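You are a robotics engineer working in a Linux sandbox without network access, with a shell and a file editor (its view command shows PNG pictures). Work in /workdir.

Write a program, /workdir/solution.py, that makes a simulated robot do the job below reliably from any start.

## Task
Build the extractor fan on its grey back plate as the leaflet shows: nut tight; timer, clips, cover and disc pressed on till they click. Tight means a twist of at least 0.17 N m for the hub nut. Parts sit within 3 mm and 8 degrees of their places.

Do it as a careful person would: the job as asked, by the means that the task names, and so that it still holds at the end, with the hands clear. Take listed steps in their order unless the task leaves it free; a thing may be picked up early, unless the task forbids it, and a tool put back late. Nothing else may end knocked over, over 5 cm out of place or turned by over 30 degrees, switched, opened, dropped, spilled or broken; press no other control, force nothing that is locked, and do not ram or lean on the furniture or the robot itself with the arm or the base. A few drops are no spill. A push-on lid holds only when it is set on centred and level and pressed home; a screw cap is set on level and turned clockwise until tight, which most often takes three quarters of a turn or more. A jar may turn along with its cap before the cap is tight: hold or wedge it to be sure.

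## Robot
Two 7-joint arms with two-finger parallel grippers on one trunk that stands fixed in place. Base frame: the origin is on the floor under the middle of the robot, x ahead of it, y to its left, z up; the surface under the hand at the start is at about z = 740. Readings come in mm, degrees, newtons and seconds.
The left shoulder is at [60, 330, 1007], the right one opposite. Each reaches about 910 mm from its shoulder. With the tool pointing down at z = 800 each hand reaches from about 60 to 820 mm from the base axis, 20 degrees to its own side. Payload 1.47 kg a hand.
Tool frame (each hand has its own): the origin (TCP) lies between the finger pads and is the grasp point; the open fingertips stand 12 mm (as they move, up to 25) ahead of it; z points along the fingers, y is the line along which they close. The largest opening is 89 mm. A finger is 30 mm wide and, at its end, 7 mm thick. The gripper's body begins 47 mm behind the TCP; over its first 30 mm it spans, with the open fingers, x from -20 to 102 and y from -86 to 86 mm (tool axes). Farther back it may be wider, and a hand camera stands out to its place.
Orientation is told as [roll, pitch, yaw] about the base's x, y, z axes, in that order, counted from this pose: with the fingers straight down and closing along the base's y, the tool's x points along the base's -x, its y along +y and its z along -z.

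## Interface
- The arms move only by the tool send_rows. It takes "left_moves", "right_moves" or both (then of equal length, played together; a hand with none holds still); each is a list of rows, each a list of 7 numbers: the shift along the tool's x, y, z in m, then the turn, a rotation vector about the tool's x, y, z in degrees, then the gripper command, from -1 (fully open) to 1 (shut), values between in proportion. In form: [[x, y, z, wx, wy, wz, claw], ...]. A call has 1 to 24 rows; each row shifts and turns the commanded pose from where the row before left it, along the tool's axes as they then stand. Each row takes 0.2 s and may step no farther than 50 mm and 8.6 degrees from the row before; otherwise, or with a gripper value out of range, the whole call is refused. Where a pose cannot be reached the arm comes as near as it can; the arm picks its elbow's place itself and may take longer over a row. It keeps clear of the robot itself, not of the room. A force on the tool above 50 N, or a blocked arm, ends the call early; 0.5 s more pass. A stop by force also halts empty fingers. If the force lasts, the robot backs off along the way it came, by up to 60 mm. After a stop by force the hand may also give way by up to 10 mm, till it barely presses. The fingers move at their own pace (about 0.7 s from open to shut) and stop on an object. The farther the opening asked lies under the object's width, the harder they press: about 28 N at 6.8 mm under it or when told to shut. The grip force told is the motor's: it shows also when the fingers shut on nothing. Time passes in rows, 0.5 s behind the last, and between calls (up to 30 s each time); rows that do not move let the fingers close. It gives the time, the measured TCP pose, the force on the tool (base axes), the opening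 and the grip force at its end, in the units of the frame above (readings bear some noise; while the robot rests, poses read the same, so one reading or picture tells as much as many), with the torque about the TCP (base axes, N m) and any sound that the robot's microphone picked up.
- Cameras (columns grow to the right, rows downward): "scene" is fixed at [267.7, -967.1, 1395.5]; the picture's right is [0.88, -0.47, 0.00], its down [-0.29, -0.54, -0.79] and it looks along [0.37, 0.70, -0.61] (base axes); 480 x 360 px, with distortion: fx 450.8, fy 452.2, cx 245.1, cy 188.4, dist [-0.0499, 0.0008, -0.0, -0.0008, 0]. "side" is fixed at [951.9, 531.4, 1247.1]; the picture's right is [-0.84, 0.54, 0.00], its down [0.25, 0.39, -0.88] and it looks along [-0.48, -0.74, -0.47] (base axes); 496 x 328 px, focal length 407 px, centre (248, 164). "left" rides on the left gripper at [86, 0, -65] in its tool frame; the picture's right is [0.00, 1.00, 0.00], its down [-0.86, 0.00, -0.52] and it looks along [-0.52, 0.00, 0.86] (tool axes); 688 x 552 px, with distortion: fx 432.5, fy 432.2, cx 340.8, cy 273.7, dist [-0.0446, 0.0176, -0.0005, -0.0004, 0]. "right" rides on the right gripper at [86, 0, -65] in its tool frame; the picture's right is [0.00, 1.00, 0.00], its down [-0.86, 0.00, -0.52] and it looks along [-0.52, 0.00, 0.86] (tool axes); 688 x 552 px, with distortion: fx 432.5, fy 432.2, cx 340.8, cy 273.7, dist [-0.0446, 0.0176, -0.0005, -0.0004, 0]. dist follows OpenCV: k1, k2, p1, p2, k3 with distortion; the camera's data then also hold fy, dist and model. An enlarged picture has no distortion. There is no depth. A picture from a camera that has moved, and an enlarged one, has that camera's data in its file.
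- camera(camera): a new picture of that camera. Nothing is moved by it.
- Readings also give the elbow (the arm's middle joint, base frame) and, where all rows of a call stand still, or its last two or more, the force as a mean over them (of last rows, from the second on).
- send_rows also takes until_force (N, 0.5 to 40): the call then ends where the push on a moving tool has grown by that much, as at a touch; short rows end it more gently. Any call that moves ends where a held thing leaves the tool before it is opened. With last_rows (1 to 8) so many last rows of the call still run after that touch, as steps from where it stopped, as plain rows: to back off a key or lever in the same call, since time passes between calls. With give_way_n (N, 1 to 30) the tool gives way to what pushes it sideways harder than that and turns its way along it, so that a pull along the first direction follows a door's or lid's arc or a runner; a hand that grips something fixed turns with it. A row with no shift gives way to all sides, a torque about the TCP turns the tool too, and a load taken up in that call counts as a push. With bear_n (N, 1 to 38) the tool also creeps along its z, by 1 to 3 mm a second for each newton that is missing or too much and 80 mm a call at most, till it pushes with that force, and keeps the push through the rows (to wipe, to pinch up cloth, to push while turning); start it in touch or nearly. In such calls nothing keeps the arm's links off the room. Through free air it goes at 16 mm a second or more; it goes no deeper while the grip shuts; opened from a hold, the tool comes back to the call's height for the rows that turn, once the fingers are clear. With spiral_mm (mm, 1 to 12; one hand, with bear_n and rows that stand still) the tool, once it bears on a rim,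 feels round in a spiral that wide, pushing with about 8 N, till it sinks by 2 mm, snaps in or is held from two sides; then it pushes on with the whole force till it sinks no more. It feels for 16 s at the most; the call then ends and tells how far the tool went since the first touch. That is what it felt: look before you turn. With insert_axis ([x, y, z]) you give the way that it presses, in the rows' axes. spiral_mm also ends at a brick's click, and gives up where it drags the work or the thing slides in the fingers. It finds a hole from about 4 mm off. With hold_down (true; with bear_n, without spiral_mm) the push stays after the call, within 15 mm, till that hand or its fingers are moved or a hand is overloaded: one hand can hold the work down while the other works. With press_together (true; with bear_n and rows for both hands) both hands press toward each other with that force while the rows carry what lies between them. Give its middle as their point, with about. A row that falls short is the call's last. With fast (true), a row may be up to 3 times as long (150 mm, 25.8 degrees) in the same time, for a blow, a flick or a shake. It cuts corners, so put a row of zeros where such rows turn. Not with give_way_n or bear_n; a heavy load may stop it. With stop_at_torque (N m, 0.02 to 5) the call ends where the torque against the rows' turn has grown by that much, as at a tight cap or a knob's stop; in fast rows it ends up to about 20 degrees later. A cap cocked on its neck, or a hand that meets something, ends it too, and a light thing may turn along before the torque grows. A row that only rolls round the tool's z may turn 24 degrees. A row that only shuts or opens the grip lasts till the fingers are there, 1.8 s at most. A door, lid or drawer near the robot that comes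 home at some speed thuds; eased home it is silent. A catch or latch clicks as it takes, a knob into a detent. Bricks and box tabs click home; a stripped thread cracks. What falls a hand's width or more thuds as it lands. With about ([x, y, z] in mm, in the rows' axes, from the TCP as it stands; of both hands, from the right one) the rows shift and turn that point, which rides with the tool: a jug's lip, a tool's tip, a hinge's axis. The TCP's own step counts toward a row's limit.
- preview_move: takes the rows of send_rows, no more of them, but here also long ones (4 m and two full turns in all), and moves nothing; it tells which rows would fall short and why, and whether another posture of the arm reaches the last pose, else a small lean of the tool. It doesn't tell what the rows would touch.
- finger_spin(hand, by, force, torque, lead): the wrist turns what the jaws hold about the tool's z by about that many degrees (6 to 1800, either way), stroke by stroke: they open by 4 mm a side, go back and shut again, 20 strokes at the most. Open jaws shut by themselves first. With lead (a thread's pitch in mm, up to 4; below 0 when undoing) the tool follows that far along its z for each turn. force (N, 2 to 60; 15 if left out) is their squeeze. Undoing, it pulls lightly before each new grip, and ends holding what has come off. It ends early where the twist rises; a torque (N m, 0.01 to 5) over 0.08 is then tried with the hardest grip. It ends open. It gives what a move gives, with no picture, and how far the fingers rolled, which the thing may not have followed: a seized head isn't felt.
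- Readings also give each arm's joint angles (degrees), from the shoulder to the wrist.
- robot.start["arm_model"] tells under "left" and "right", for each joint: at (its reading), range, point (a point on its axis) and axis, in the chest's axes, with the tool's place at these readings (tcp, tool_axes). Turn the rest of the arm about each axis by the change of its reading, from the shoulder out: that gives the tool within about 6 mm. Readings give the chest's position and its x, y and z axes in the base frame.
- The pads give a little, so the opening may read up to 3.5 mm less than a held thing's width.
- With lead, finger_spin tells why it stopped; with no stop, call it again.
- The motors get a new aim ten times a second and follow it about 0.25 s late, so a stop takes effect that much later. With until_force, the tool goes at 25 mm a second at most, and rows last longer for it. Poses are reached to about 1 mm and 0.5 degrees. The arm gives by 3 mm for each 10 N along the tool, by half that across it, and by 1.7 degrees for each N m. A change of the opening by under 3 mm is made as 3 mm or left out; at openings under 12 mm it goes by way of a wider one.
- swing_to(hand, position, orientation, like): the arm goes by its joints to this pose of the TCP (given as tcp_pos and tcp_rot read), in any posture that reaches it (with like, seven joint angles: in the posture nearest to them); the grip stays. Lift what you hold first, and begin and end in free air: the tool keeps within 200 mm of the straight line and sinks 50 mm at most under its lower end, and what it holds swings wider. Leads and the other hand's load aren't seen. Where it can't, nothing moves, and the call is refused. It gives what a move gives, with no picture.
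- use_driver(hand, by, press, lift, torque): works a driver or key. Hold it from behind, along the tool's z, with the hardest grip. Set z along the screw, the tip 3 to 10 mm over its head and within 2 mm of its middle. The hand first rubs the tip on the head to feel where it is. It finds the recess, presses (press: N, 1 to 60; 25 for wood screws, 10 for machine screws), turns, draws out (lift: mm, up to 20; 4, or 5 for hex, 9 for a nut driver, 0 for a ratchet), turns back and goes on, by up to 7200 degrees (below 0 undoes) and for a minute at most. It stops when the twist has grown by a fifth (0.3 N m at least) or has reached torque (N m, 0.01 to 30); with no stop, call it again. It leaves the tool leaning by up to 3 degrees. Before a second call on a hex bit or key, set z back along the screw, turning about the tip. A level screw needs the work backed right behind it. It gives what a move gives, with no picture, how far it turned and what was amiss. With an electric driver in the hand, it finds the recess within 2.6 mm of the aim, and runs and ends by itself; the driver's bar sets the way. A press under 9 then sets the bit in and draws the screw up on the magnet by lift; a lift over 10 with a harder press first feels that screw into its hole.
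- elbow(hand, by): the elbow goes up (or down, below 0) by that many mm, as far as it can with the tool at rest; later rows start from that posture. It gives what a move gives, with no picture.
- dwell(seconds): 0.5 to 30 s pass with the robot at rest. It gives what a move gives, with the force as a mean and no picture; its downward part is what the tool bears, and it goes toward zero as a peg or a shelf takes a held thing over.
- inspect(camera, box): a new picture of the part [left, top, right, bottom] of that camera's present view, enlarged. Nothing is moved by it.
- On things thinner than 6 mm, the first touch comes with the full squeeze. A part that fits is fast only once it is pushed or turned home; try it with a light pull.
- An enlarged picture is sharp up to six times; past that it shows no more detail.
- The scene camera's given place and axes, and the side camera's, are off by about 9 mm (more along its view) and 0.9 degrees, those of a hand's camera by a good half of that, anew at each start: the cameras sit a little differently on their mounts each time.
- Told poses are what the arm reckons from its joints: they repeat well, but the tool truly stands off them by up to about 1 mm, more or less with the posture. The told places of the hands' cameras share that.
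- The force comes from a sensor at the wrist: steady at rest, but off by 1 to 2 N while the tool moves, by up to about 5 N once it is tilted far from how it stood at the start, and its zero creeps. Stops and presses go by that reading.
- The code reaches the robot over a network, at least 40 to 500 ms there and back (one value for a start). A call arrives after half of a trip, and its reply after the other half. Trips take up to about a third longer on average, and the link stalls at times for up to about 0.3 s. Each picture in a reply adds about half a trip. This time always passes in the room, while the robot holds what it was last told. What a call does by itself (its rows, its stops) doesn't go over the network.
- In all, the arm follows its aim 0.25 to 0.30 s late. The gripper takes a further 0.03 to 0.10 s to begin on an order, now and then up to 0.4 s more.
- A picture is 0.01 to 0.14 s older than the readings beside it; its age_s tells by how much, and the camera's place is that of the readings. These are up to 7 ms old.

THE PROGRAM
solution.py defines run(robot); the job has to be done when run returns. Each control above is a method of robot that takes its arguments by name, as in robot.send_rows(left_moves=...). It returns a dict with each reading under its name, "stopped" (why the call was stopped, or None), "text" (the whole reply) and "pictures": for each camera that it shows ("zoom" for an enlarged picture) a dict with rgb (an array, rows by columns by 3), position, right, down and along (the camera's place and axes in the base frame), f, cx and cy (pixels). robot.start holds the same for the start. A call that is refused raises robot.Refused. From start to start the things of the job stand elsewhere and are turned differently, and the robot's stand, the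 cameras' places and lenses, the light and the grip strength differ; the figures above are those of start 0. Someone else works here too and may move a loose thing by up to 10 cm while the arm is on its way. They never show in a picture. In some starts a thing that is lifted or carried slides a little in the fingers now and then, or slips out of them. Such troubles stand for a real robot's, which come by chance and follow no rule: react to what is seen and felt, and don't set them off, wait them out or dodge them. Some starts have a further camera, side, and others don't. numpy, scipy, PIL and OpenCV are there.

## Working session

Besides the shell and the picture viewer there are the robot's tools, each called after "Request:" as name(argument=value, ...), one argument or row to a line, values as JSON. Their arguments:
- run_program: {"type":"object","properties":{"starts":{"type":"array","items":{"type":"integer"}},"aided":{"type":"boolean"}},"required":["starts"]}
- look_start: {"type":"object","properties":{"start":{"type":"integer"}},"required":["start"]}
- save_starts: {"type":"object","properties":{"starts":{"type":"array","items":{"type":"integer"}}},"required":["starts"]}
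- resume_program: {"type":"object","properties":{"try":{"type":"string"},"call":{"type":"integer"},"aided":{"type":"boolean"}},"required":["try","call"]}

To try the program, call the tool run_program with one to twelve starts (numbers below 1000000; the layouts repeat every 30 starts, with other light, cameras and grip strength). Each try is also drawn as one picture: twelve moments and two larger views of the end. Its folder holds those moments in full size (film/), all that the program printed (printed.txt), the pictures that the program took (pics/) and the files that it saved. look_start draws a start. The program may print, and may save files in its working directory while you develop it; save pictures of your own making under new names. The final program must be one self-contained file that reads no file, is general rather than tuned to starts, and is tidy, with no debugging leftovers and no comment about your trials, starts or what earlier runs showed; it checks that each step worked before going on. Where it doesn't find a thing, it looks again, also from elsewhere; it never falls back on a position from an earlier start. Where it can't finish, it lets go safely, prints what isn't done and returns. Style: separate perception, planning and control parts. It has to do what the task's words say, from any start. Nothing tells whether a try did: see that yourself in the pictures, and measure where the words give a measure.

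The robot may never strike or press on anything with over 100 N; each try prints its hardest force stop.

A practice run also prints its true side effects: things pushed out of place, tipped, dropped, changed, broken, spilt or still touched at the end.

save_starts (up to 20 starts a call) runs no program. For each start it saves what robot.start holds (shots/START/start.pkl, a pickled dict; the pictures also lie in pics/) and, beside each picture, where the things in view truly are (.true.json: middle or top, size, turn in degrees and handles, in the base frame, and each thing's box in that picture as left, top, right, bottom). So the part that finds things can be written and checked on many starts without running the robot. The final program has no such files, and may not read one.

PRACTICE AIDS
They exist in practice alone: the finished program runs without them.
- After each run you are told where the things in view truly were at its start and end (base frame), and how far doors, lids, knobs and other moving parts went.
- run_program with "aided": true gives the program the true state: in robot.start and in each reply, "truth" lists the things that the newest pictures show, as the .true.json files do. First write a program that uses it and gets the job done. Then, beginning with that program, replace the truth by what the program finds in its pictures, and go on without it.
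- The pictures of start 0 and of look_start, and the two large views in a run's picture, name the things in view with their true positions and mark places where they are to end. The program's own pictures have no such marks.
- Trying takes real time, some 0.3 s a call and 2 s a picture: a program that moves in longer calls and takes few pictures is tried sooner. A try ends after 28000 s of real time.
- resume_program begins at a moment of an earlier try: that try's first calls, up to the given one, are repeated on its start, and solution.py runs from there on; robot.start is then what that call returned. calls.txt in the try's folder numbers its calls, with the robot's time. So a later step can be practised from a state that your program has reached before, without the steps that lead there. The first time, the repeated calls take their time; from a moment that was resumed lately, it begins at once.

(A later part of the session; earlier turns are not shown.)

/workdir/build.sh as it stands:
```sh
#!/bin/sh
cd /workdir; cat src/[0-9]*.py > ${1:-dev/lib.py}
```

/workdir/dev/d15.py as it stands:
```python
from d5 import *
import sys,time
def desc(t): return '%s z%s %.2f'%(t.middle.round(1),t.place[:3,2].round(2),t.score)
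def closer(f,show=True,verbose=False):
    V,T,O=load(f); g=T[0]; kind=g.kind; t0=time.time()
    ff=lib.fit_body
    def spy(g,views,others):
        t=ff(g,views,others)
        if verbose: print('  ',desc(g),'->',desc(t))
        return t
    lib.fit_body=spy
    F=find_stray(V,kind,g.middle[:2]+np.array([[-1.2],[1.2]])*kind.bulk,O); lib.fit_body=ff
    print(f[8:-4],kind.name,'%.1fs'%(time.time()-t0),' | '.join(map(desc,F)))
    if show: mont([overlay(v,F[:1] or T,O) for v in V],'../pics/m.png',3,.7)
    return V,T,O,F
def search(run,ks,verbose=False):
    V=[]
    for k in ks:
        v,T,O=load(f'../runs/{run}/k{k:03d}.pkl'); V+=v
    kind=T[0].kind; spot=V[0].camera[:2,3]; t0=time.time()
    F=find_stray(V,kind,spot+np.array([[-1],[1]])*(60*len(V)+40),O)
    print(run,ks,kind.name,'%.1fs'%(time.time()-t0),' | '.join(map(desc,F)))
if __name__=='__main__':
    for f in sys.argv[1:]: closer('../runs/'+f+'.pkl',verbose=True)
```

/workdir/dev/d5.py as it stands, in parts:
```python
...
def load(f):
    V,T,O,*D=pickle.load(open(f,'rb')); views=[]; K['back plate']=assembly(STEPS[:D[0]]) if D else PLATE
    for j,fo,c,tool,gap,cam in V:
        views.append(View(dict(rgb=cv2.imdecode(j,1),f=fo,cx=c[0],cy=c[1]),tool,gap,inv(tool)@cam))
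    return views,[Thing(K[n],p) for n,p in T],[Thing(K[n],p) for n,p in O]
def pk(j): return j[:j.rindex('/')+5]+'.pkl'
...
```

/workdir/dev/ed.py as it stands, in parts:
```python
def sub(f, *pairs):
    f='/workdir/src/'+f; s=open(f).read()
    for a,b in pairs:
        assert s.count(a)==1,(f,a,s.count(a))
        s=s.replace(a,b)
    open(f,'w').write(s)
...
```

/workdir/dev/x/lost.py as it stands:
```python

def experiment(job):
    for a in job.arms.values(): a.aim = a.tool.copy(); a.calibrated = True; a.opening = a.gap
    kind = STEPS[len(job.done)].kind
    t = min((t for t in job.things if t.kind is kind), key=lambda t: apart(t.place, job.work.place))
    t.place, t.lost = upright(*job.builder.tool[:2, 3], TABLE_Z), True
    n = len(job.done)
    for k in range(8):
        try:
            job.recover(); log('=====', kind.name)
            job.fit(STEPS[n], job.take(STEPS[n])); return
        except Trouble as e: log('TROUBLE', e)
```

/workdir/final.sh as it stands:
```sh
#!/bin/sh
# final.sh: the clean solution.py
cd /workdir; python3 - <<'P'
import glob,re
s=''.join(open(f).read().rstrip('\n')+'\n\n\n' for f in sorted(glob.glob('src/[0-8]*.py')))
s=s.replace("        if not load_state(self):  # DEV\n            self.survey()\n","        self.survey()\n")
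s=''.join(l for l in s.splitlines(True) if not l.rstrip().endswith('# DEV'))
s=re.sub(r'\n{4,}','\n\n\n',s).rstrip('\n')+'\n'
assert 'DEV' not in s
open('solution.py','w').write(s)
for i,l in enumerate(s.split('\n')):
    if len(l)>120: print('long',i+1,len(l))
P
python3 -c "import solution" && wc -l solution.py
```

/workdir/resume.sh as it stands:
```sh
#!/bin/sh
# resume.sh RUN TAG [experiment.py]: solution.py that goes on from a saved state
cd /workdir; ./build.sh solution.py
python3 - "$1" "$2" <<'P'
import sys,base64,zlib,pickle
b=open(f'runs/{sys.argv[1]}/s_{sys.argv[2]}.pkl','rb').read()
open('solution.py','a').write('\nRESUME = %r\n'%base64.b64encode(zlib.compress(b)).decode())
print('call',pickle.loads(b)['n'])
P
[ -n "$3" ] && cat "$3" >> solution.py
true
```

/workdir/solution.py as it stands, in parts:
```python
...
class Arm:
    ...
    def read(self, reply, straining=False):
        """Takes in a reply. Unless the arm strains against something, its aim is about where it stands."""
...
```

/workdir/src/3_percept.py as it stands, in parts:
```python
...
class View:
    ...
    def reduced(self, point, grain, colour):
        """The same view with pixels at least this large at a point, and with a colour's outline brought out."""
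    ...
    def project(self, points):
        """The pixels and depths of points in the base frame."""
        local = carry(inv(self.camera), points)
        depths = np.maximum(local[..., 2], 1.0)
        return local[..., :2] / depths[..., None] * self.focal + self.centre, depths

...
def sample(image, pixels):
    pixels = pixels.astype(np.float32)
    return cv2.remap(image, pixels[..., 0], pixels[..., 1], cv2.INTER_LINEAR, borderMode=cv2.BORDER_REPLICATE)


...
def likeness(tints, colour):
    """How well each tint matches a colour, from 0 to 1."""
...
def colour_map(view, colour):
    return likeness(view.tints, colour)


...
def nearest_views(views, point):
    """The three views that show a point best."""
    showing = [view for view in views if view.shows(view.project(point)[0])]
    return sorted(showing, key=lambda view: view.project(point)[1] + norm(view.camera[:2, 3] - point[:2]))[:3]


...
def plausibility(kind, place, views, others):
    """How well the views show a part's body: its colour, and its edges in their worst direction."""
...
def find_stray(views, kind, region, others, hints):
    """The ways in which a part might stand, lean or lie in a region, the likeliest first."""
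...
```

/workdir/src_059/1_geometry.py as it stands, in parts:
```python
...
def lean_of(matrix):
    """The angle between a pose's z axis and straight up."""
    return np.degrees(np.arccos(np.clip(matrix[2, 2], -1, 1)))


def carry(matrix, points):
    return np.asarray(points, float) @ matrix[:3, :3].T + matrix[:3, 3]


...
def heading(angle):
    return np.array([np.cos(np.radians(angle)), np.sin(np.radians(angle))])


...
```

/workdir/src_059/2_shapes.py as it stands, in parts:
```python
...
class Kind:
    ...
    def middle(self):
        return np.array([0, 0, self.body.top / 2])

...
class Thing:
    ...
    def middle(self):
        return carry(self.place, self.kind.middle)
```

```bash
cd /workdir && python3 - <<'P'
import sys
sys.path.insert(0,'dev')
from ed import *
sub('1_geometry.py',('''def carry(matrix, points):''','''def axis_bearing(matrix, default):
    """The yaw toward which a pose's z axis points, unless that stands about straight up or down."""
    return np.degrees(np.arctan2(matrix[1, 2], matrix[0, 2])) if 30 < lean_of(matrix) < 150 else default


def carry(matrix, points):'''))
P
./final.sh && ./build.sh && sed -i 's/F=find_stray(V,kind,g.middle\[:2\]+np.array(\[\[-1.2\],\[1.2\]\])\*kind.bulk,O)/F=find_stray(V,kind,g.middle[:2]+np.array([[-1.2],[1.2]])*kind.bulk,O,[g])/; s/(60\*len(V)+40),O)/(60*len(V)+40),O,[])/' dev/d15.py && cd dev && python3 -c "
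from d15 import *
for f in ['058_start52/k113','058_start41/k121','058_start34/k040','058_start34/k025']: closer('../runs/'+f+'.pkl',show=False)
"; cd ..; sed -n 352,385p runs/058_start34/calls.txt | tr '\n' ';'; echo; sed -n 1146,1166p runs/058_start41/log.txt | cut -c1-140; sed -n 939,960p runs/058_start41/calls.txt | tr '\n' ';'
```

```text
2032 solution.py
058_start52/k113 cover 9.5s [ 435.9 -157.7  792.1] z[-0.04 -0.01  1.  ] 0.80 | [ 425.6 -153.4  856.6] z[-0.04  1.    0.08] 0.25 | [ 430.1 -164.3  859.2] z[ 0.65 -0.42  0.63] 0.17
058_start41/k121 cover 8.8s [ 590.1 -540.8  782.4] z[-0. -0.  1.] 0.84 | [ 579.7 -543.9  844.2] z[ 0.68 -0.37  0.63] 0.22
058_start34/k040 motor 12.7s [ 498.9 -243.7  757.3] z[0.01 0.   1.  ] 0.66 | [ 500.9 -239.4  763.2] z[ 0.53  0.33 -0.78] 0.29 | [ 493.2 -243.2  778.9] z[-0.53  0.39 -0.75] 0.27
058_start34/k025 mount 3.2s [ 450.1 -169.1  744.8] z[0. 0. 1.] 0.85 | [ 452.5 -168.9  748.8] z[ 1.   -0.03  0.  ] 0.36 | [ 449.9 -170.3  747.2] z[-0.06 -0.44 -0.89] 0.35 | [ 450.3 -167.6  748. ] z[-0.05 -0.85 -0.53] 0.34
352 641.8 s camera;353 643.9 s send_rows;354 645.1 s dwell;355 645.2 s camera;356 655.6 s send_rows;357 656.7 s dwell;358 656.9 s camera;359 657.0 s inspect;360 659.0 s send_rows;361 660.1 s dwell;362 660.3 s camera;363 660.5 s inspect;364 662.5 s send_rows;365 663.6 s dwell;366 663.7 s camera;367 663.9 s inspect;368 685.9 s send_rows;369 687.1 s send_rows;370 689.0 s send_rows;371 690.5 s send_rows;372 691.7 s send_rows;373 696.3 s send_rows;374 698.5 s send_rows;375 699.7 s send_rows;376 701.2 s send_rows;377 706.4 s send_rows;378 707.5 s dwell;379 707.7 s camera;380 710.4 s send_rows;381 711.6 s dwell;382 711.7 s camera;383 713.9 s send_rows;384 715.0 s dwell;385 715.1 s camera;
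state 13 939
grasp disc 0.46 [  -0.     -0.     25.6  -173.87   46.59    0.  ] -225
   . 1968.5 r [ 299.  -439.8 1059.5] [  0.2   0.  179.7] F [ 0.2 -0.2  0.2] T 0.0 g 68.1 0.1 j [ 48 -66 -38 134 -35 104  21]
   . 1972.1 r [ 325.7 -341.1  820.9] [  0.1   0.1 150.1] F [ 0.  -0.1  0.5] T 0.01 g 68.1 0.0 j [ 52 -45 -62 165 -51  54  65]
   . 1973.4 r [ 325.8 -341.1  821.1] [  0.1   0.1 150.1] F [0.  0.2 0.2] T 0.01 g 68.1 0.0 j [ 52 -45 -62 165 -51  54  65]
refit disc [-0.88 -1.32  0.24  0.    0.    0.  ] 0.81
keep 127 refit
   . 1975.9 r [ 326.8 -342.6  796.7] [ -0.3  -0.1 150.1] F [ 0.  -0.2  0.1] T 0.01 g 68.1 0.0 j [ 54 -39 -68 165 -54  46  65]
   . 1978.2 r [ 326.7 -342.8  765.7] [ -0.3  -0.1 150.1] F [ 0.1 -0.1  0.2] T 0.01 g 68.1 0.0 j [ 62 -31 -79 165 -58  36  67]
at grasp [ 0.33 -0.12 -0.03  0.3  -0.1  -0.1 ]
   . 1979.9 r [ 326.8 -342.6  765.9] [ -0.3  -0.1 150.1] F [ 0.  -0.2  0.2] T 0.0 g 55.9 27.5 j [ 62 -31 -79 166 -58  36  67]
   . 1981.3 r [ 326.8 -342.7  790.9] [ -0.3  -0.1 150.1] F [ 0.   0.  -0.1] T 0.01 g 55.9 27.8 j [ 55 -38 -70 165 -55  44  65]
DROP at row 11
   . 1984.9 r [ 498.5 -250.7  887.8] [  -0.3   -0.4 -165.4] F [ 0.8  0.2 -0.3] T 0.0 g 60.0 0.0 j [107 -33 -90 127 -38  60  24]
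   . 1986.8 r [ 498.3 -250.8  887.7] [  -0.3   -0.4 -165.3] F [ 0.4  0.1 -0.4] T 0.0 g 60.0 0.2 j [107 -33 -90 127 -38  60  24]
TROUBLE the disc has slipped from the fingers
   . 1990.5 r [ 299.9 -439.6 1059. ] [ -0.2  -0.1 179.9] F [ 0.2  0.4 -0.1] T 0.01 g 88.8 0.1 j [ 47 -66 -38 134 -35 103  20]
   . 1994.5 r [ 457.4 -257.1 1009.4] [  -0.1   31.1 -169.7] F [-0.1 -0.2  1.7] T 0.02 g 88.8 0.1 j [ 64 -52 -46 149 -57  50  41]
   . 1995.8 r [ 457.4 -257.3 1009.4] [  -0.1   31.1 -169.7] F [-0.2 -0.1  1.6] T 0.01 g 88.8 0.1 j [ 64 -52 -46 149 -57  50  41]
refit back plate [-1.1  -0.36 -0.41  0.    0.    0.18] 0.92
keep 128 refit
939 1964.2 s camera;940 1968.5 s send_rows;941 1972.1 s send_rows;942 1973.4 s dwell;943 1973.7 s camera;944 1974.2 s inspect;945 1975.9 s send_rows;946 1978.2 s send_rows;947 1979.9 s send_rows;948 1981.3 s send_rows;949 1984.9 s send_rows;950 1986.8 s dwell;951 1990.5 s send_rows;952 1994.5 s send_rows;953 1995.8 s dwell;954 1996.2 s camera;955 1998.1 s send_rows;956 1999.5 s dwell;957 1999.8 s camera;958 2002.3 s send_rows;959 2003.7 s dwell;960 2004.0 s camera;
```

```bash
cd /workdir && ./resume.sh 058_start34 8_321 dev/x/lost.py
```

```text
call 321
```

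Request:
resume_program(
  try="058_start34",
  call=376,
)

```text
start 34: the program ran to its end; ended at 1158 s after 216 calls; force stops 1, the hardest at 50 N; side effects: none; picture: runs/060_start34/film.png
truly, at the start (base frame, mm): fan back plate middle [489.0, -272.0, 755.0], turned -1.0 degrees; motor mount middle [387.0, -148.0, 745.0], turned 73.0 degrees; motor mount middle [442.0, 307.0, 745.0], turned -130.0 degrees; motor mount middle [387.0, 89.0, 745.0], turned 83.0 degrees; fan motor middle [504.0, -16.0, 773.0], turned 154.0 degrees; impeller middle [533.0, 116.0, 753.0], turned -94.0 degrees; draught shutter middle [305.0, -150.0, 750.0], turned -74.0 degrees; capacitor middle [278.0, 150.0, 760.0], turned 1.0 degrees; push clip middle [653.0, 103.0, 747.0], turned 123.0 degrees; push clip middle [380.0, 130.0, 747.0], turned 90.0 degrees; push clip middle [346.0, -14.0, 747.0], turned 144.0 degrees; hub nut middle [241.0, -77.0, 746.0], turned 55.0 degrees; timer module middle [404.0, -87.0, 752.0], turned 62.0 degrees; grille cover middle [602.0, -524.0, 791.0], turned 45.0 degrees; trim disc middle [336.0, -442.0, 749.0], turned 80.0 degrees; leaflet middle [781.0, -141.0, 873.0], turned -95.0 degrees
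truly, at the end (base frame, mm): fan back plate middle [488.0, -275.0, 755.0], turned -1.0 degrees; motor mount middle [528.0, -276.0, 749.0], turned -23.0 degrees; motor mount middle [468.0, -241.0, 749.0], turned 21.0 degrees; fan motor middle [497.0, -276.0, 788.0], turned -1.0 degrees; impeller middle [533.0, 116.0, 753.0], turned -94.0 degrees; draught shutter middle [426.0, -274.0, 754.0], turned 179.0 degrees; capacitor middle [556.0, -227.0, 764.0], turned -34.0 degrees; push clip middle [468.0, -240.0, 766.0], turned -6.0 degrees; push clip middle [380.0, 130.0, 747.0], turned 90.0 degrees; push clip middle [528.0, -276.0, 766.0], turned 98.0 degrees; hub nut middle [241.0, -77.0, 746.0], turned 55.0 degrees; timer module middle [557.0, -322.0, 756.0], turned 179.0 degrees; grille cover middle [602.0, -524.0, 791.0], turned 45.0 degrees; trim disc middle [336.0, -442.0, 749.0], turned 80.0 degrees
```

```bash
cd /workdir && grep -n -E "DROP|TROUBLE|guesses|closer|state|=====|rescue|nudge|seated" runs/060_start34/log.txt | cut -c1-250; ./resume.sh 058_start41 13_939 dev/x/lost.py
```

```text
11:guesses clip [ 454.2 -126.3] [(array([ 454.57, -126.92,  740.08,    0.  ,    0.  ,    0.  ]), np.float64(0.54)), (array([ 451.88, -121.09,  747.  ,   90.6 ,   -6.26,   42.63]), np.float64(0.65)), (array([ 447.5 , -129.49,  748.03,  -38.63,   79.71
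19:closer clip -66.96 [(array([ 461.11, -124.56,  751.54,   40.55,  -81.75,   -5.77]), np.float64(91.0), np.float64(0.48)), (array([ 457.07, -133.94,  747.84,  -84.01,  -43.06,   -4.68]), np.float64(94.0), np.float64(0.47)), (array([ 454.14, -127.68,
20:keep 3 closer
27:closer clip -157.32 [(array([ 451.17, -121.07,  748.62,   81.48,   41.48,   -4.84]), np.float64(91.0), np.float64(0.46)), (array([ 461.19, -124.73,  743.73,   30.98,  -62.54,   -3.41]), np.float64(70.0), np.float64(0.4)), (array([ 450.9 , -129.35,
28:keep 4 closer
31:guesses clip [ 454.2 -126.3] [(array([ 454.58, -127.03,  740.17,    0.  ,    0.  ,    0.  ]), np.float64(0.51)), (array([ 457.45, -133.59,  746.59,  -82.16,  -41.61,   -5.21]), np.float64(0.64)), (array([ 452.71, -123.82,  743.09,   17.13,   15.45
39:closer clip 172.6 [(array([ 526.55, -269.97,  775.87,   90.17,   -2.5 ,   -2.51]), np.float64(90.0), np.float64(0.34))]
40:keep 6 closer
47:closer clip -93.19 []
48:keep 7 closer
51:guesses clip [ 454.2 -126.3] [(array([ 452.8 , -127.94,  739.88,    0.  ,    0.  ,    0.  ]), np.float64(0.36)), (array([ 457.12, -133.23,  745.43,  -87.47,   -6.39,   30.25]), np.float64(0.61)), (array([ 461.95, -125.43,  746.63,   37.72,  -76.19
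55:guesses clip [ 454.2 -126.3] [(array([ 453.21, -127.76,  739.93,    0.  ,    0.  ,    0.  ]), np.float64(0.38)), (array([ 457.14, -133.24,  745.33,  -89.07,    5.22,   42.64]), np.float64(0.61)), (array([ 462.19, -125.74,  746.06,   25.83,  -79.27
75:guesses clip [ 454.2 -126.3] [(array([ 452.83, -128.06,  739.88,    0.  ,    0.  ,    0.  ]), np.float64(0.36)), (array([ 457.26, -133.93,  745.32,  -90.53,  -14.46,   20.85]), np.float64(0.63)), (array([ 462.18, -125.83,  745.68,   35.49,  -75.89
77:rescue right 2.8 15 12 [ 456.94 -134.1   767.12 -150.85   98.21   -0.  ] to [ 450.   -120.    745.62   30.03   16.78   -1.73] 34.39 57.0
97:guesses clip [ 450.47 -119.58] [(array([ 449.05, -117.71,  740.08,    0.  ,    0.  ,    0.  ]), np.float64(0.75)), (array([ 448.98, -117.76,  752.2 ,  178.39,    0.02,    0.06]), np.float64(0.71)), (array([ 441.78, -118.56,  749.64,  -18.16,   88.
105:closer clip 90 [(array([ 448.92, -118.52,  754.25,  -88.22,  156.5 ,   -0.78]), np.float64(179.0), np.float64(0.69)), (array([ 449.04, -111.34,  748.81,   94.22,   -0.57,   -0.55]), np.float64(94.0), np.float64(0.31))]
106:keep 13 closer
107:rescue right 10.29 15 12 [ 459.79 -123.75  767.2   175.5   -40.02    0.  ] to [ 450.   -120.    753.22  -28.68  142.19  -76.31] 122.39 57.0
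129:guesses clip [ 450.05 -119.61] [(array([ 447.81, -114.71,  740.1 ,    0.  ,    0.  ,    0.  ]), np.float64(0.49)), (array([ 444.82, -108.97,  747.77,   91.67,   -2.92,   45.09]), np.float64(0.67)), (array([ 454.73, -111.45,  746.38,   41.97,  -80
137:closer clip -63.15 [(array([ 444.9 , -109.24,  747.39,   75.46,   40.96,   -2.36]), np.float64(86.0), np.float64(0.54)), (array([ 454.67, -111.9 ,  750.59,   43.11,  -80.03,   -2.67]), np.float64(91.0), np.float64(0.47)), (array([ 448.43, -115.96
138:keep 16 closer
139:rescue right 2.46 15 12 [ 451.36 -121.91  769.18  153.49  -94.02   -0.  ] to [ 450.   -100.    743.84   24.93   14.53    0.56] 28.85 57.0
161:guesses clip [ 450.32 -100.18] [(array([450.83, -97.64, 739.86,   0.  ,   0.  ,   0.  ]), np.float64(0.74)), (array([450.72, -97.57, 739.56,  -0.48,   0.2 ,  -0.  ]), np.float64(0.83)), (array([449.21, -90.82, 745.66,  89.87,  -2.29,  21.45]), np
169:closer clip 90 [(array([451.02, -98.17, 739.54,  -1.04,  -0.15,  -0.  ]), np.float64(1.0), np.float64(0.76)), (array([451.27, -90.92, 747.45,  95.61,  -2.01,  -2.13]), np.float64(96.0), np.float64(0.3))]
170:keep 19 closer
171:===== clip
189:state overclip 522
208:seated [ 0.25  0.16 -0.    0.    0.   -0.  ] 0.78
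209:keep 24 seated
call 939
```

```bash
cd /workdir && python3 -c "
import cv2,numpy as np
ims=[cv2.imread(f'runs/060_start34/k{k:03d}_closer_clip.jpg') for k in (3,4,16)]
rows=[np.hstack([cv2.resize(im[150:400,688*i+210:688*i+470],None,fx=2,fy=2) for i in range(3)]) for im in ims]
cv2.imwrite('pics/m.png',np.vstack(rows))"; grep -n -A12 "^CLIP\|def clip" src/2_shapes.py | head -60; cat dev/d5.py
```

```text
193:CLIP = Kind('clip', drum(7.5, 14, 12, 6.8).ring(3.2, 0).ring(4.5, 0), ORANGE, face((7,), 13), count=3, mouth=4.5)
194-IMPELLER = Kind('impeller', impeller_shape(), TEAL, face((15,), 27, 4.4))
195-NUT = Kind('nut', drum(12.3, 12).ring(4.2, 12).ring(5.3, 0), BRASS, face((12,), 12, 4.2), mouth=5.3)
196-DISC = Kind('disc', drum(28, 18, 15, 26).ring(23, 0), GREY, face((27,), 17), hollow=True)
197-KINDS = (PLATE, COVER, LEAFLET, CAPACITOR, TIMER, SHUTTER, MOUNT, MOTOR, CLIP, IMPELLER, NUT, DISC)
198-
199-
200-@dataclass(eq=False)
201-class Thing:
202-    kind: Kind
203-    place: np.ndarray
204-    score: float = 1.0
205-    lost: bool = False       # its place is no longer known
import sys,glob,pickle; sys.path.insert(0,'..')
from lib import *
import lib
from mont import mont
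K={k.name:k for k in KINDS}
def load(f):
    V,T,O,*D=pickle.load(open(f,'rb')); views=[]; K['back plate']=assembly(STEPS[:D[0]]) if D else PLATE
    for j,fo,c,tool,gap,cam in V:
        views.append(View(dict(rgb=cv2.imdecode(j,1),f=fo,cx=c[0],cy=c[1]),tool,gap,inv(tool)@cam))
    return views,[Thing(K[n],p) for n,p in T],[Thing(K[n],p) for n,p in O]
def pk(j): return j[:j.rindex('/')+5]+'.pkl'
def overlay(v,things,others=()):
    im=v.rgb[...,::-1].copy()
    for t in things:
        for u in v.edges(t.kind.shape,t.place,[o for o in others if o is not t])[1]: cv2.circle(im,(int(u[0]*16),int(u[1]*16)),14,(0,255,0),-1,cv2.LINE_AA,4)
    return im
if __name__=='__main__':
    D=np.arange(-10,5,.1); Z=np.arange(-1,18,.1); H=np.zeros((2,len(Z),len(D))); N=np.zeros(2)
    from d2 import surveys,tplace
    L=[]
    for j in sorted(glob.glob('../runs/01[567]*/k0[012]*_refit_plate.jpg')):
        V,T,O=load(pk(j)); L+=[(v,T[0].place) for v in V]
    for name,V,t,_ in surveys():
        x=[x for x in t if x['name']=='fan back plate'][0]
        for v in V:
            if v.shows(v.project(tplace(x)[:3,3])[0],60):
                p=refit(Thing(PLATE,tplace(x)),[v],[],4)
                if p.score>.5: L.append((v,p.place))
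    print(len(L))
    for v,P in L:
        g=np.sqrt(sum((cv2.Sobel(v.tone,cv2.CV_32F,*o)**2).sum(2) for o in((1,0),(0,1))))/8
        for ax in(0,1):
          for s in(-1,1):
            for a in np.linspace(-.85,.85,12):
                d,z=np.meshgrid(D,Z); p=np.zeros(d.shape+(3,)); p[...,ax]=s*((100,85)[ax]+d); p[...,1-ax]=a*(100,85)[1-ax]; p[...,2]=z
                q=carry(P,p); uv=v.project(q)[0]
                if not v.shows(uv).all() or v.hidden(q[[0,-1,0,-1],[0,0,-1,-1]],[]).any(): continue
                e=carry(inv(P),v.camera[:3,3]); out=int(s*e[ax]>(100,85)[ax])
                H[out]+=np.minimum(sample(g,uv),8); N[out]+=1
    print(N); ims=[]
    for h in (H[0]/N[0],H[1]/N[1],H[0]/N[0]+H[1]/N[1]):
        im=cv2.applyColorMap((255*(h-h.min())/np.ptp(h)).astype(np.uint8)[::-1],cv2.COLORMAP_JET); im=cv2.resize(im,None,fx=4,fy=4)
        for d in range(-10,5): cv2.putText(im,str(d),(int((d+10)*40)-5,750),0,.45,(255,255,255)); cv2.line(im,(int((d+10)*40),0),(int((d+10)*40),730),(255,255,255),1) if d%2==0 else 0
        for z in range(0,18,2): cv2.putText(im,str(z),(0,int(760-(z+1)*40)),0,.45,(255,255,255)); cv2.line(im,(20,int(760-(z+1)*40)),(600,int(760-(z+1)*40)),(255,255,255),1)
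        ims.append(im)
    mont(ims,'../pics/m.png',3,1)
```

View /workdir/pics/m.png

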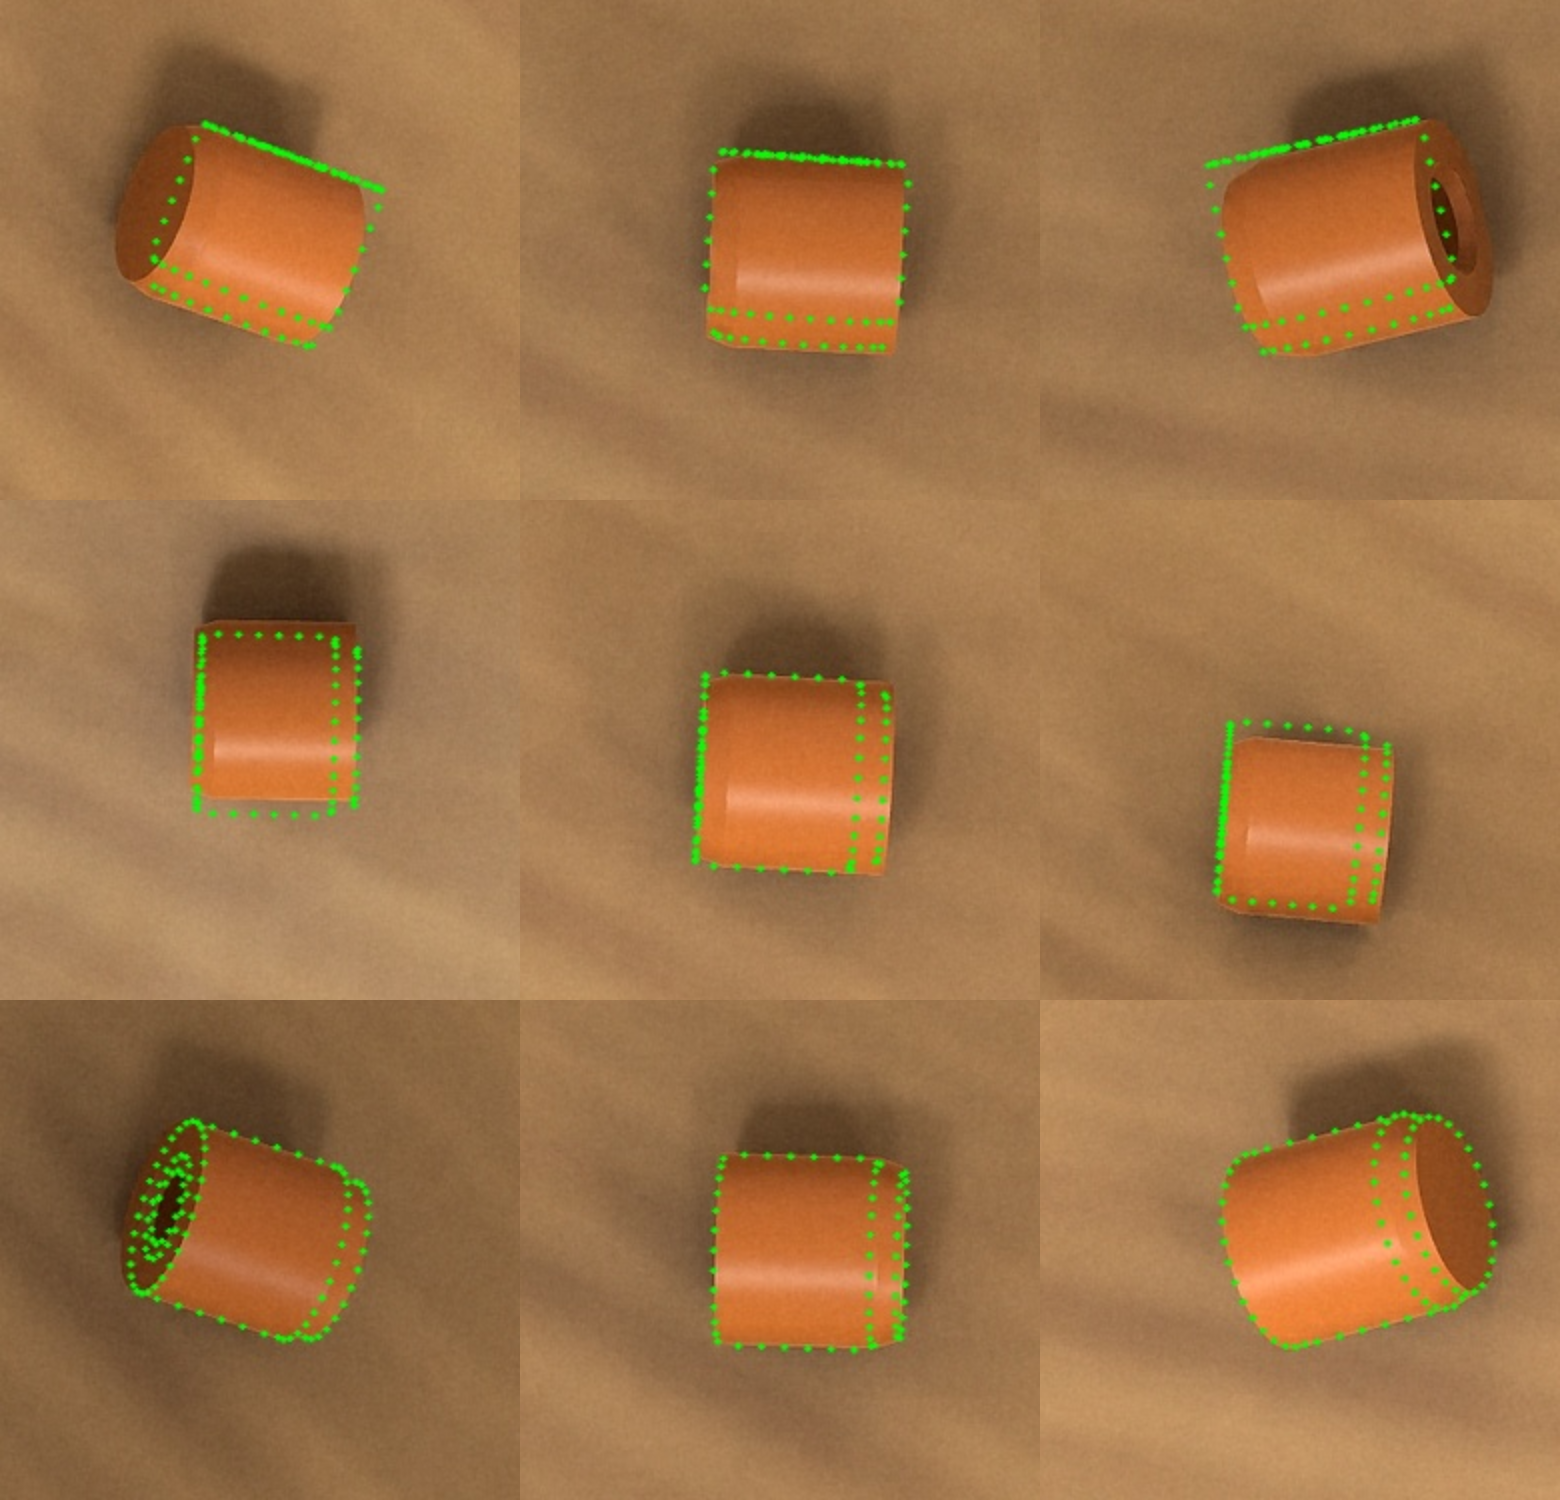

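```bash
cd /workdir/dev && cat > d33.py <<'P'
from d15 import *
def parts(f):
    V,T,O=load('../runs/'+f+'.pkl'); g=T[0]; kind=g.kind
    F=find_stray(V,kind,g.middle[:2]+np.array([[-1.2],[1.2]])*kind.bulk,O,[g])
    fine=[v.reduced(g.middle,min(kind.bulk/44,.6),kind.colour) for v in nearest_views(V,g.middle)]
    print(f)
    for t in F:
        p=plausibility(kind,t.place,fine,O); print('  ',desc(t),'plaus %.2f support %.2f'%(p,2*t.score-p))
    return V,F,O,kind
if __name__=='__main__':
    ims=[]
    for f in sys.argv[1:]:
        V,F,O,kind=parts(f)
        ims+=[np.hstack([np.dstack([(255*colour_map(v,kind.colour)).astype(np.uint8)]*3)[150:400,210:470] for v in V])]
    cv2.imwrite('../pics/m.png',np.vstack(ims))
P
python3 d33.py 060_start34/k003 060_start34/k004 060_start34/k016 058_start34/k061; ls ../runs/*/k*_closer_*.jpg | sed 's/.*closer_//' | sort | uniq -c
```

```text
060_start34/k003
   [ 455.6 -126.8  751.6] z[-0.92 -0.39 -0.01] 0.48 plaus 0.48 support 0.48
   [ 454.  -126.9  747.4] z[ 0.4  -0.92  0.02] 0.44 plaus 0.42 support 0.46
   [ 454.2 -127.7  747.7] z[-0.04  0.02  1.  ] 0.34 plaus 0.33 support 0.35
   [ 456.5 -126.4  749.7] z[-0.8  -0.37  0.48] 0.31 plaus 0.30 support 0.33
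060_start34/k004
   [ 453.6 -126.5  745.1] z[ 0.4  -0.91 -0.03] 0.57 plaus 0.59 support 0.54
   [ 456.3 -127.   746.6] z[-0.85 -0.39  0.35] 0.40 plaus 0.36 support 0.43
   [ 453.1 -128.4  747.4] z[0.86 0.38 0.33] 0.31 plaus 0.26 support 0.37
   [ 456.4 -126.9  748.5] z[-0.57 -0.24  0.79] 0.31 plaus 0.27 support 0.34
060_start34/k016
   [ 447.6 -114.6  747.8] z[ 0.45 -0.89  0.07] 0.55 plaus 0.50 support 0.60
   [ 449.2 -114.5  751.6] z[-0.89 -0.45 -0.02] 0.51 plaus 0.46 support 0.55
   [ 448.1 -115.5  748. ] z[-0.05  0.08  1.  ] 0.36 plaus 0.34 support 0.38
   [ 447.3 -113.7  750.1] z[ 0.16 -0.34  0.93] 0.33 plaus 0.28 support 0.39
058_start34/k061
   [ 454.9 -129.   745.6] z[-0.39  0.92 -0.03] 0.51 plaus 0.62 support 0.40
   [ 455.3 -126.4  747.3] z[-0.9  -0.44 -0.02] 0.42 plaus 0.43 support 0.40
   [ 452.5 -128.4  746.2] z[0.44 0.22 0.87] 0.31 plaus 0.28 support 0.34
   [ 453.1 -128.1  748.4] z[0.78 0.33 0.52] 0.29 plaus 0.27 support 0.31
     33 capacitor.jpg
     29 clip.jpg
     13 cover.jpg
      4 disc.jpg
     10 impeller.jpg
     24 motor.jpg
    123 mount.jpg
     21 nut.jpg
     19 shutter.jpg
     23 timer.jpg
```

View /workdir/pics/m.png

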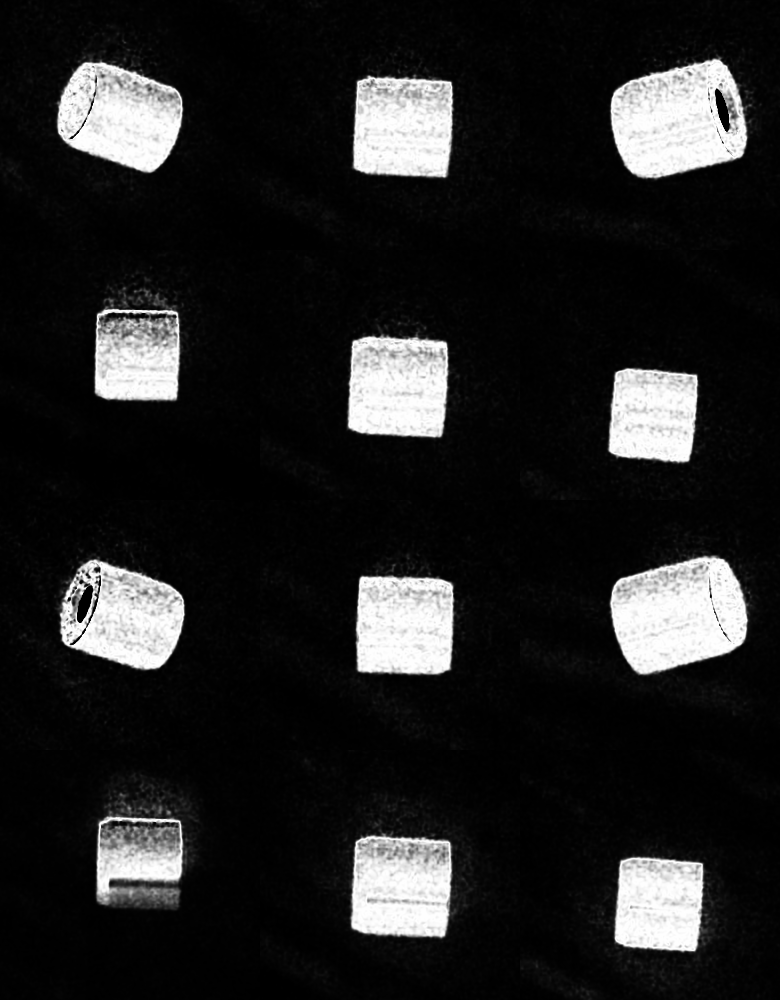

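```bash
cd /workdir/dev && nproc && cat > d34.py <<'P'
import os; os.environ['OMP_NUM_THREADS']='1'; os.environ['OPENBLAS_NUM_THREADS']='1'
from d15 import *
from multiprocessing import Pool
cv2.setNumThreads(1)
def outlined(views, kind, place, k=0.12):
    ways, steps = heading(np.arange(0, 360, 15)).T, []
    for view in views:
        pixels = view.project(carry(place, kind.shape.hull))[0]
        outermost = pixels[(pixels @ ways.T).argmax(axis=0)]
        inward = (pixels.mean(axis=0) - outermost) * k
        within, without = likeness(sample(view.tints, np.array([outermost + inward, outermost - inward])), kind.colour)
        steps.append(np.mean(within - without))
    return np.mean(steps)
def one(f):
    try:
        V,T,O=load(f); g=T[0]; kind=g.kind
        F=find_stray(V,kind,g.middle[:2]+np.array([[-1.2],[1.2]])*kind.bulk,O,[g])
        return f,kind.name,[(t.place,t.score,outlined(nearest_views(V,t.middle),kind,t.place),outlined(nearest_views(V,t.middle),kind,t.place,.07)) for t in F]
    except Exception as e: return f,repr(e),[]
if __name__=='__main__':
    fs=[pk(j) for j in sorted(glob.glob('../runs/*/k*_closer_*.jpg'))]
    with Pool(min(os.cpu_count(),8)) as p: R=p.map(one,fs,1)
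    pickle.dump(R,open('d34.pkl','wb'))
P
time timeout 570 python3 d34.py
```

```text
2
real	9m30.011s
user	0m0.441s
sys	0m0.051s
```

```bash
cd /workdir/dev && pkill -f d34.py; python3 - <<'P'
s=open('d34.py').read()
s=s[:s.index("if __name__")]+'''if __name__=='__main__':
    js=sorted(glob.glob('../runs/*/k*_closer_*.jpg')); js=[j for j in js if 'clip' in j]+[j for i,j in enumerate(js) if 'clip' not in j and ('mount' not in j or i%2)]
    R=[]
    with Pool(2) as p:
        for r in p.imap(one,map(pk,js)): R.append(r); pickle.dump(R,open('d34.pkl','wb'))
'''
open('d34.py','w').write(s)
P
nohup python3 d34.py > d34.log 2>&1 &
cd /workdir; tail -5 solution.py | cut -c1-100
```

```text
    for k in range(8):
        try:
            job.recover(); log('=====', kind.name)
            job.fit(STEPS[n], job.take(STEPS[n])); return
        except Trouble as e: log('TROUBLE', e)
```

Request:
resume_program(
  try="058_start41",
  call=950,
)

```text
start 41: the program ran to its end; ended at 2183 s after 86 calls; force stops 0; side effects: none; picture: runs/061_start41/film.png
truly, at the start (base frame, mm): fan back plate middle [495.0, -254.0, 755.0], turned -90.0 degrees; motor mount middle [314.0, 123.0, 745.0], turned -3.0 degrees; motor mount middle [318.0, -232.0, 745.0], turned -78.0 degrees; motor mount middle [595.0, -89.0, 745.0], turned -135.0 degrees; fan motor middle [669.0, -269.0, 773.0], turned 24.0 degrees; impeller middle [505.0, 104.0, 753.0], turned -47.0 degrees; draught shutter middle [432.0, -95.0, 750.0], turned -165.0 degrees; capacitor middle [658.0, -49.0, 760.0], turned -101.0 degrees; push clip middle [672.0, 118.0, 747.0], turned -150.0 degrees; push clip middle [313.0, -64.0, 747.0], turned -79.0 degrees; push clip middle [406.0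, -7.0, 747.0], turned -112.0 degrees; hub nut middle [357.0, 90.0, 746.0], turned 33.0 degrees; timer module middle [378.0, 177.0, 752.0], turned -3.0 degrees; grille cover middle [566.0, -519.0, 791.0], turned 147.0 degrees; trim disc middle [327.0, -343.0, 749.0], turned -177.0 degrees
truly, at the end (base frame, mm): fan back plate middle [497.0, -249.0, 755.0], turned -90.0 degrees; motor mount middle [496.0, -289.0, 749.0], turned -78.0 degrees; motor mount middle [532.0, -230.0, 749.0], turned 128.0 degrees; fan motor middle [488.0, -244.0, 788.0], turned 149.0 degrees; impeller middle [497.0, -251.0, 796.0], turned -51.0 degrees; draught shutter middle [498.0, -187.0, 754.0], turned -95.0 degrees; capacitor middle [547.0, -318.0, 764.0], turned -125.0 degrees; push clip middle [462.0, -229.0, 766.0], turned 104.0 degrees; push clip middle [531.0, -229.0, 766.0], turned -43.0 degrees; push clip middle [497.0, -289.0, 766.0], turned -67.0 degrees; hub nut middle [497.0, -249.0, 816.0], turned -112.0 degrees; timer module middle [451.0, -319.0, 756.0], turned -91.0 degrees; grille cover middle [497.0, -249.0, 795.0], turned -90.0 degrees; trim disc middle [497.0, -249.0, 840.0], turned 4.0 degrees
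```

```bash
cd /workdir && ./final.sh; grep -E "TROUBLE|guesses|closer|rescue|nudge|seated" runs/061_start41/log.txt | cut -c1-200; cd dev; for i in $(seq 56); do pgrep -f d34.py >/dev/null || break; sleep 10; done; cat > d35.py <<'P'
from d15 import *
R=pickle.load(open('d34.pkl','rb')); print(len(R))
for f,n,F in R:
    if not F: 
        if n not in K: print(f,n)
        continue
    b=max(range(len(F)),key=lambda i:F[i][1]+.3*F[i][2])
    if b or n=='clip' or F[0][1]<.5: print(f[8:-4],n,'CHANGED' if b else '',' | '.join('%3.0f %.2f %.2f %.2f'%(lean_of(p),s,o,o2) for p,s,o,o2 in F[:3]))
P
python3 d35.py
```

```text
2032 solution.py
guesses disc [ 498.1 -250.8] [(array([ 497.13, -249.3 ,  832.56,    0.16,   -0.34,    0.02]), np.float64(0.6))]
closer disc 90 [(array([ 496.59, -249.66,  832.95,    0.33,   -0.34,    0.09]), np.float64(0.0), np.float64(0.62))]
keep 3 closer
rescue right 0.35 56 12 [ 496.52 -249.72  855.8    67.15 -167.01   -0.  ] to [490.   -20.   740.25   0.55   0.45 172.07] 0.47 0.0
guesses disc [491.27 -19.69] [(array([490.86, -18.22, 740.24,   0.  ,   0.  ,   0.  ]), np.float64(0.63)), (array([490.74, -18.58, 739.68,  -0.73,   1.32,   0.99]), np.float64(0.59)), (array([494.09, 
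closer disc 90 [(array([490.7 , -18.72, 739.48,  -0.1 ,   0.45,  -0.  ]), np.float64(0.0), np.float64(0.68))]
keep 6 closer
seated [-0.03  0.18 -0.    0.    0.   -0.  ] 0.72
keep 11 seated
237
041_start7/k045 clip    1 0.74 0.74 0.72 |  93 0.35 0.45 0.25 |  91 0.35 0.37 0.14
041_start7/k053 clip    1 0.67 0.59 0.57 |  92 0.36 0.16 0.09 |  84 0.31 0.24 0.12
041_start7/k055 clip    1 0.74 0.92 0.88 |  91 0.37 0.30 0.18 |  92 0.34 0.40 0.26
041_start7/k063 clip  178 0.64 0.88 0.87 |  94 0.30 0.49 0.35
041_start7/k065 clip   91 0.54 0.81 0.68 |  91 0.47 0.65 0.50 |   6 0.34 0.52 0.41
041_start7/k068 clip    2 0.31 0.33 0.26
041_start7/k070 clip    3 0.32 0.30 0.23
046_start20/k050 clip   88 0.53 0.63 0.51 |  93 0.48 0.63 0.45 |   5 0.34 0.61 0.43
046_start20/k052 clip    1 0.76 0.81 0.78 |  96 0.31 0.41 0.31
046_start24/k058 clip    1 0.64 0.81 0.70 |  90 0.29 0.29 0.22
057_start212/k052 clip   86 0.51 0.78 0.70 |   8 0.34 0.57 0.40 |  59 0.29 0.42 0.32
057_start212/k055 clip    2 0.68 0.91 0.83 |  71 0.25 0.34 0.18
058_start34/k058 clip  179 0.74 0.79 0.77 |  92 0.36 0.29 0.11 | 152 0.30 0.29 0.19
058_start34/k061 clip   92 0.51 0.59 0.43 |  91 0.42 0.50 0.33 |  30 0.31 0.38 0.29
058_start34/k065 clip   91 0.54 0.77 0.46 |  71 0.39 0.49 0.31 |  70 0.32 0.51 0.49
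058_start41/k066 clip  179 0.68 0.90 0.84 |  86 0.30 0.22 0.15
058_start41/k069 clip   93 0.52 0.85 0.74 |  93 0.42 0.68 0.39 |  40 0.37 0.62 0.49
058_start41/k072 clip    0 0.80 0.87 0.85 |  95 0.33 0.41 0.26
058_start52/k063 clip  179 0.65 0.78 0.76 |  90 0.30 0.35 0.20
058_start52/k066 clip   87 0.52 0.89 0.84 |  90 0.42 0.65 0.39 |  12 0.32 0.62 0.47
058_start52/k069 clip    0 0.80 0.93 0.88 |  94 0.30 0.41 0.26 |  67 0.21 0.46 0.30
060_start34/k003 clip CHANGED  91 0.48 0.66 0.52 |  89 0.44 0.82 0.79 |   3 0.34 0.59 0.43
060_start34/k004 clip   91 0.57 0.87 0.49 |  70 0.40 0.51 0.35 |  71 0.31 0.61 0.53
060_start34/k013 clip  179 0.71 0.93 0.93
060_start34/k016 clip   86 0.55 0.85 0.85 |  91 0.51 0.75 0.59 |   5 0.36 0.64 0.48
060_start34/k019 clip    1 0.77 0.94 0.87 |  95 0.31 0.43 0.29
040_start2/k051 mount   93 0.41 0.06 0.03
040_start2/k063 mount   63 0.48 -0.15 0.07 |  89 0.42 -0.08 -0.14 |  43 0.40 0.02 0.09
040_start2/k066 mount   78 0.41 0.20 0.12 |  49 0.30 0.14 0.10
040_start2/k078 mount   60 0.49 -0.09 -0.20 |  44 0.39 -0.02 0.02 |  30 0.38 -0.01 0.08
040_start2/k081 mount   52 0.33 0.18 0.14
040_start2/k093 mount   62 0.45 -0.12 -0.18 |  62 0.44 -0.21 -0.17 |  84 0.43 -0.19 -0.05
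040_start2/k111 mount  179 0.43 0.39 0.34
040_start2/k119 mount   64 0.45 -0.04 -0.07 |  63 0.43 -0.07 0.00 |  91 0.41 -0.07 -0.03
041_start2/k050 motor  166 0.45 0.07 0.08 | 139 0.32 0.09 0.03 | 160 0.29 0.08 0.08
041_start2/k052 motor  147 0.41 0.19 0.10 | 173 0.40 0.00 -0.03 | 159 0.37 0.03 0.04
041_start2/k058 motor CHANGED 109 0.33 -0.22 -0.11 |  53 0.29 -0.05 -0.04 |  26 0.26 -0.08 -0.07
042_start15/k069 nut    2 0.44 0.55 0.49
042_start15/k071 nut    0 0.46 0.56 0.48 |  56 0.29 0.47 0.40
043_start14/k004 cover    4 0.21 0.27 0.21 |  43 0.13 0.02 -0.01
```

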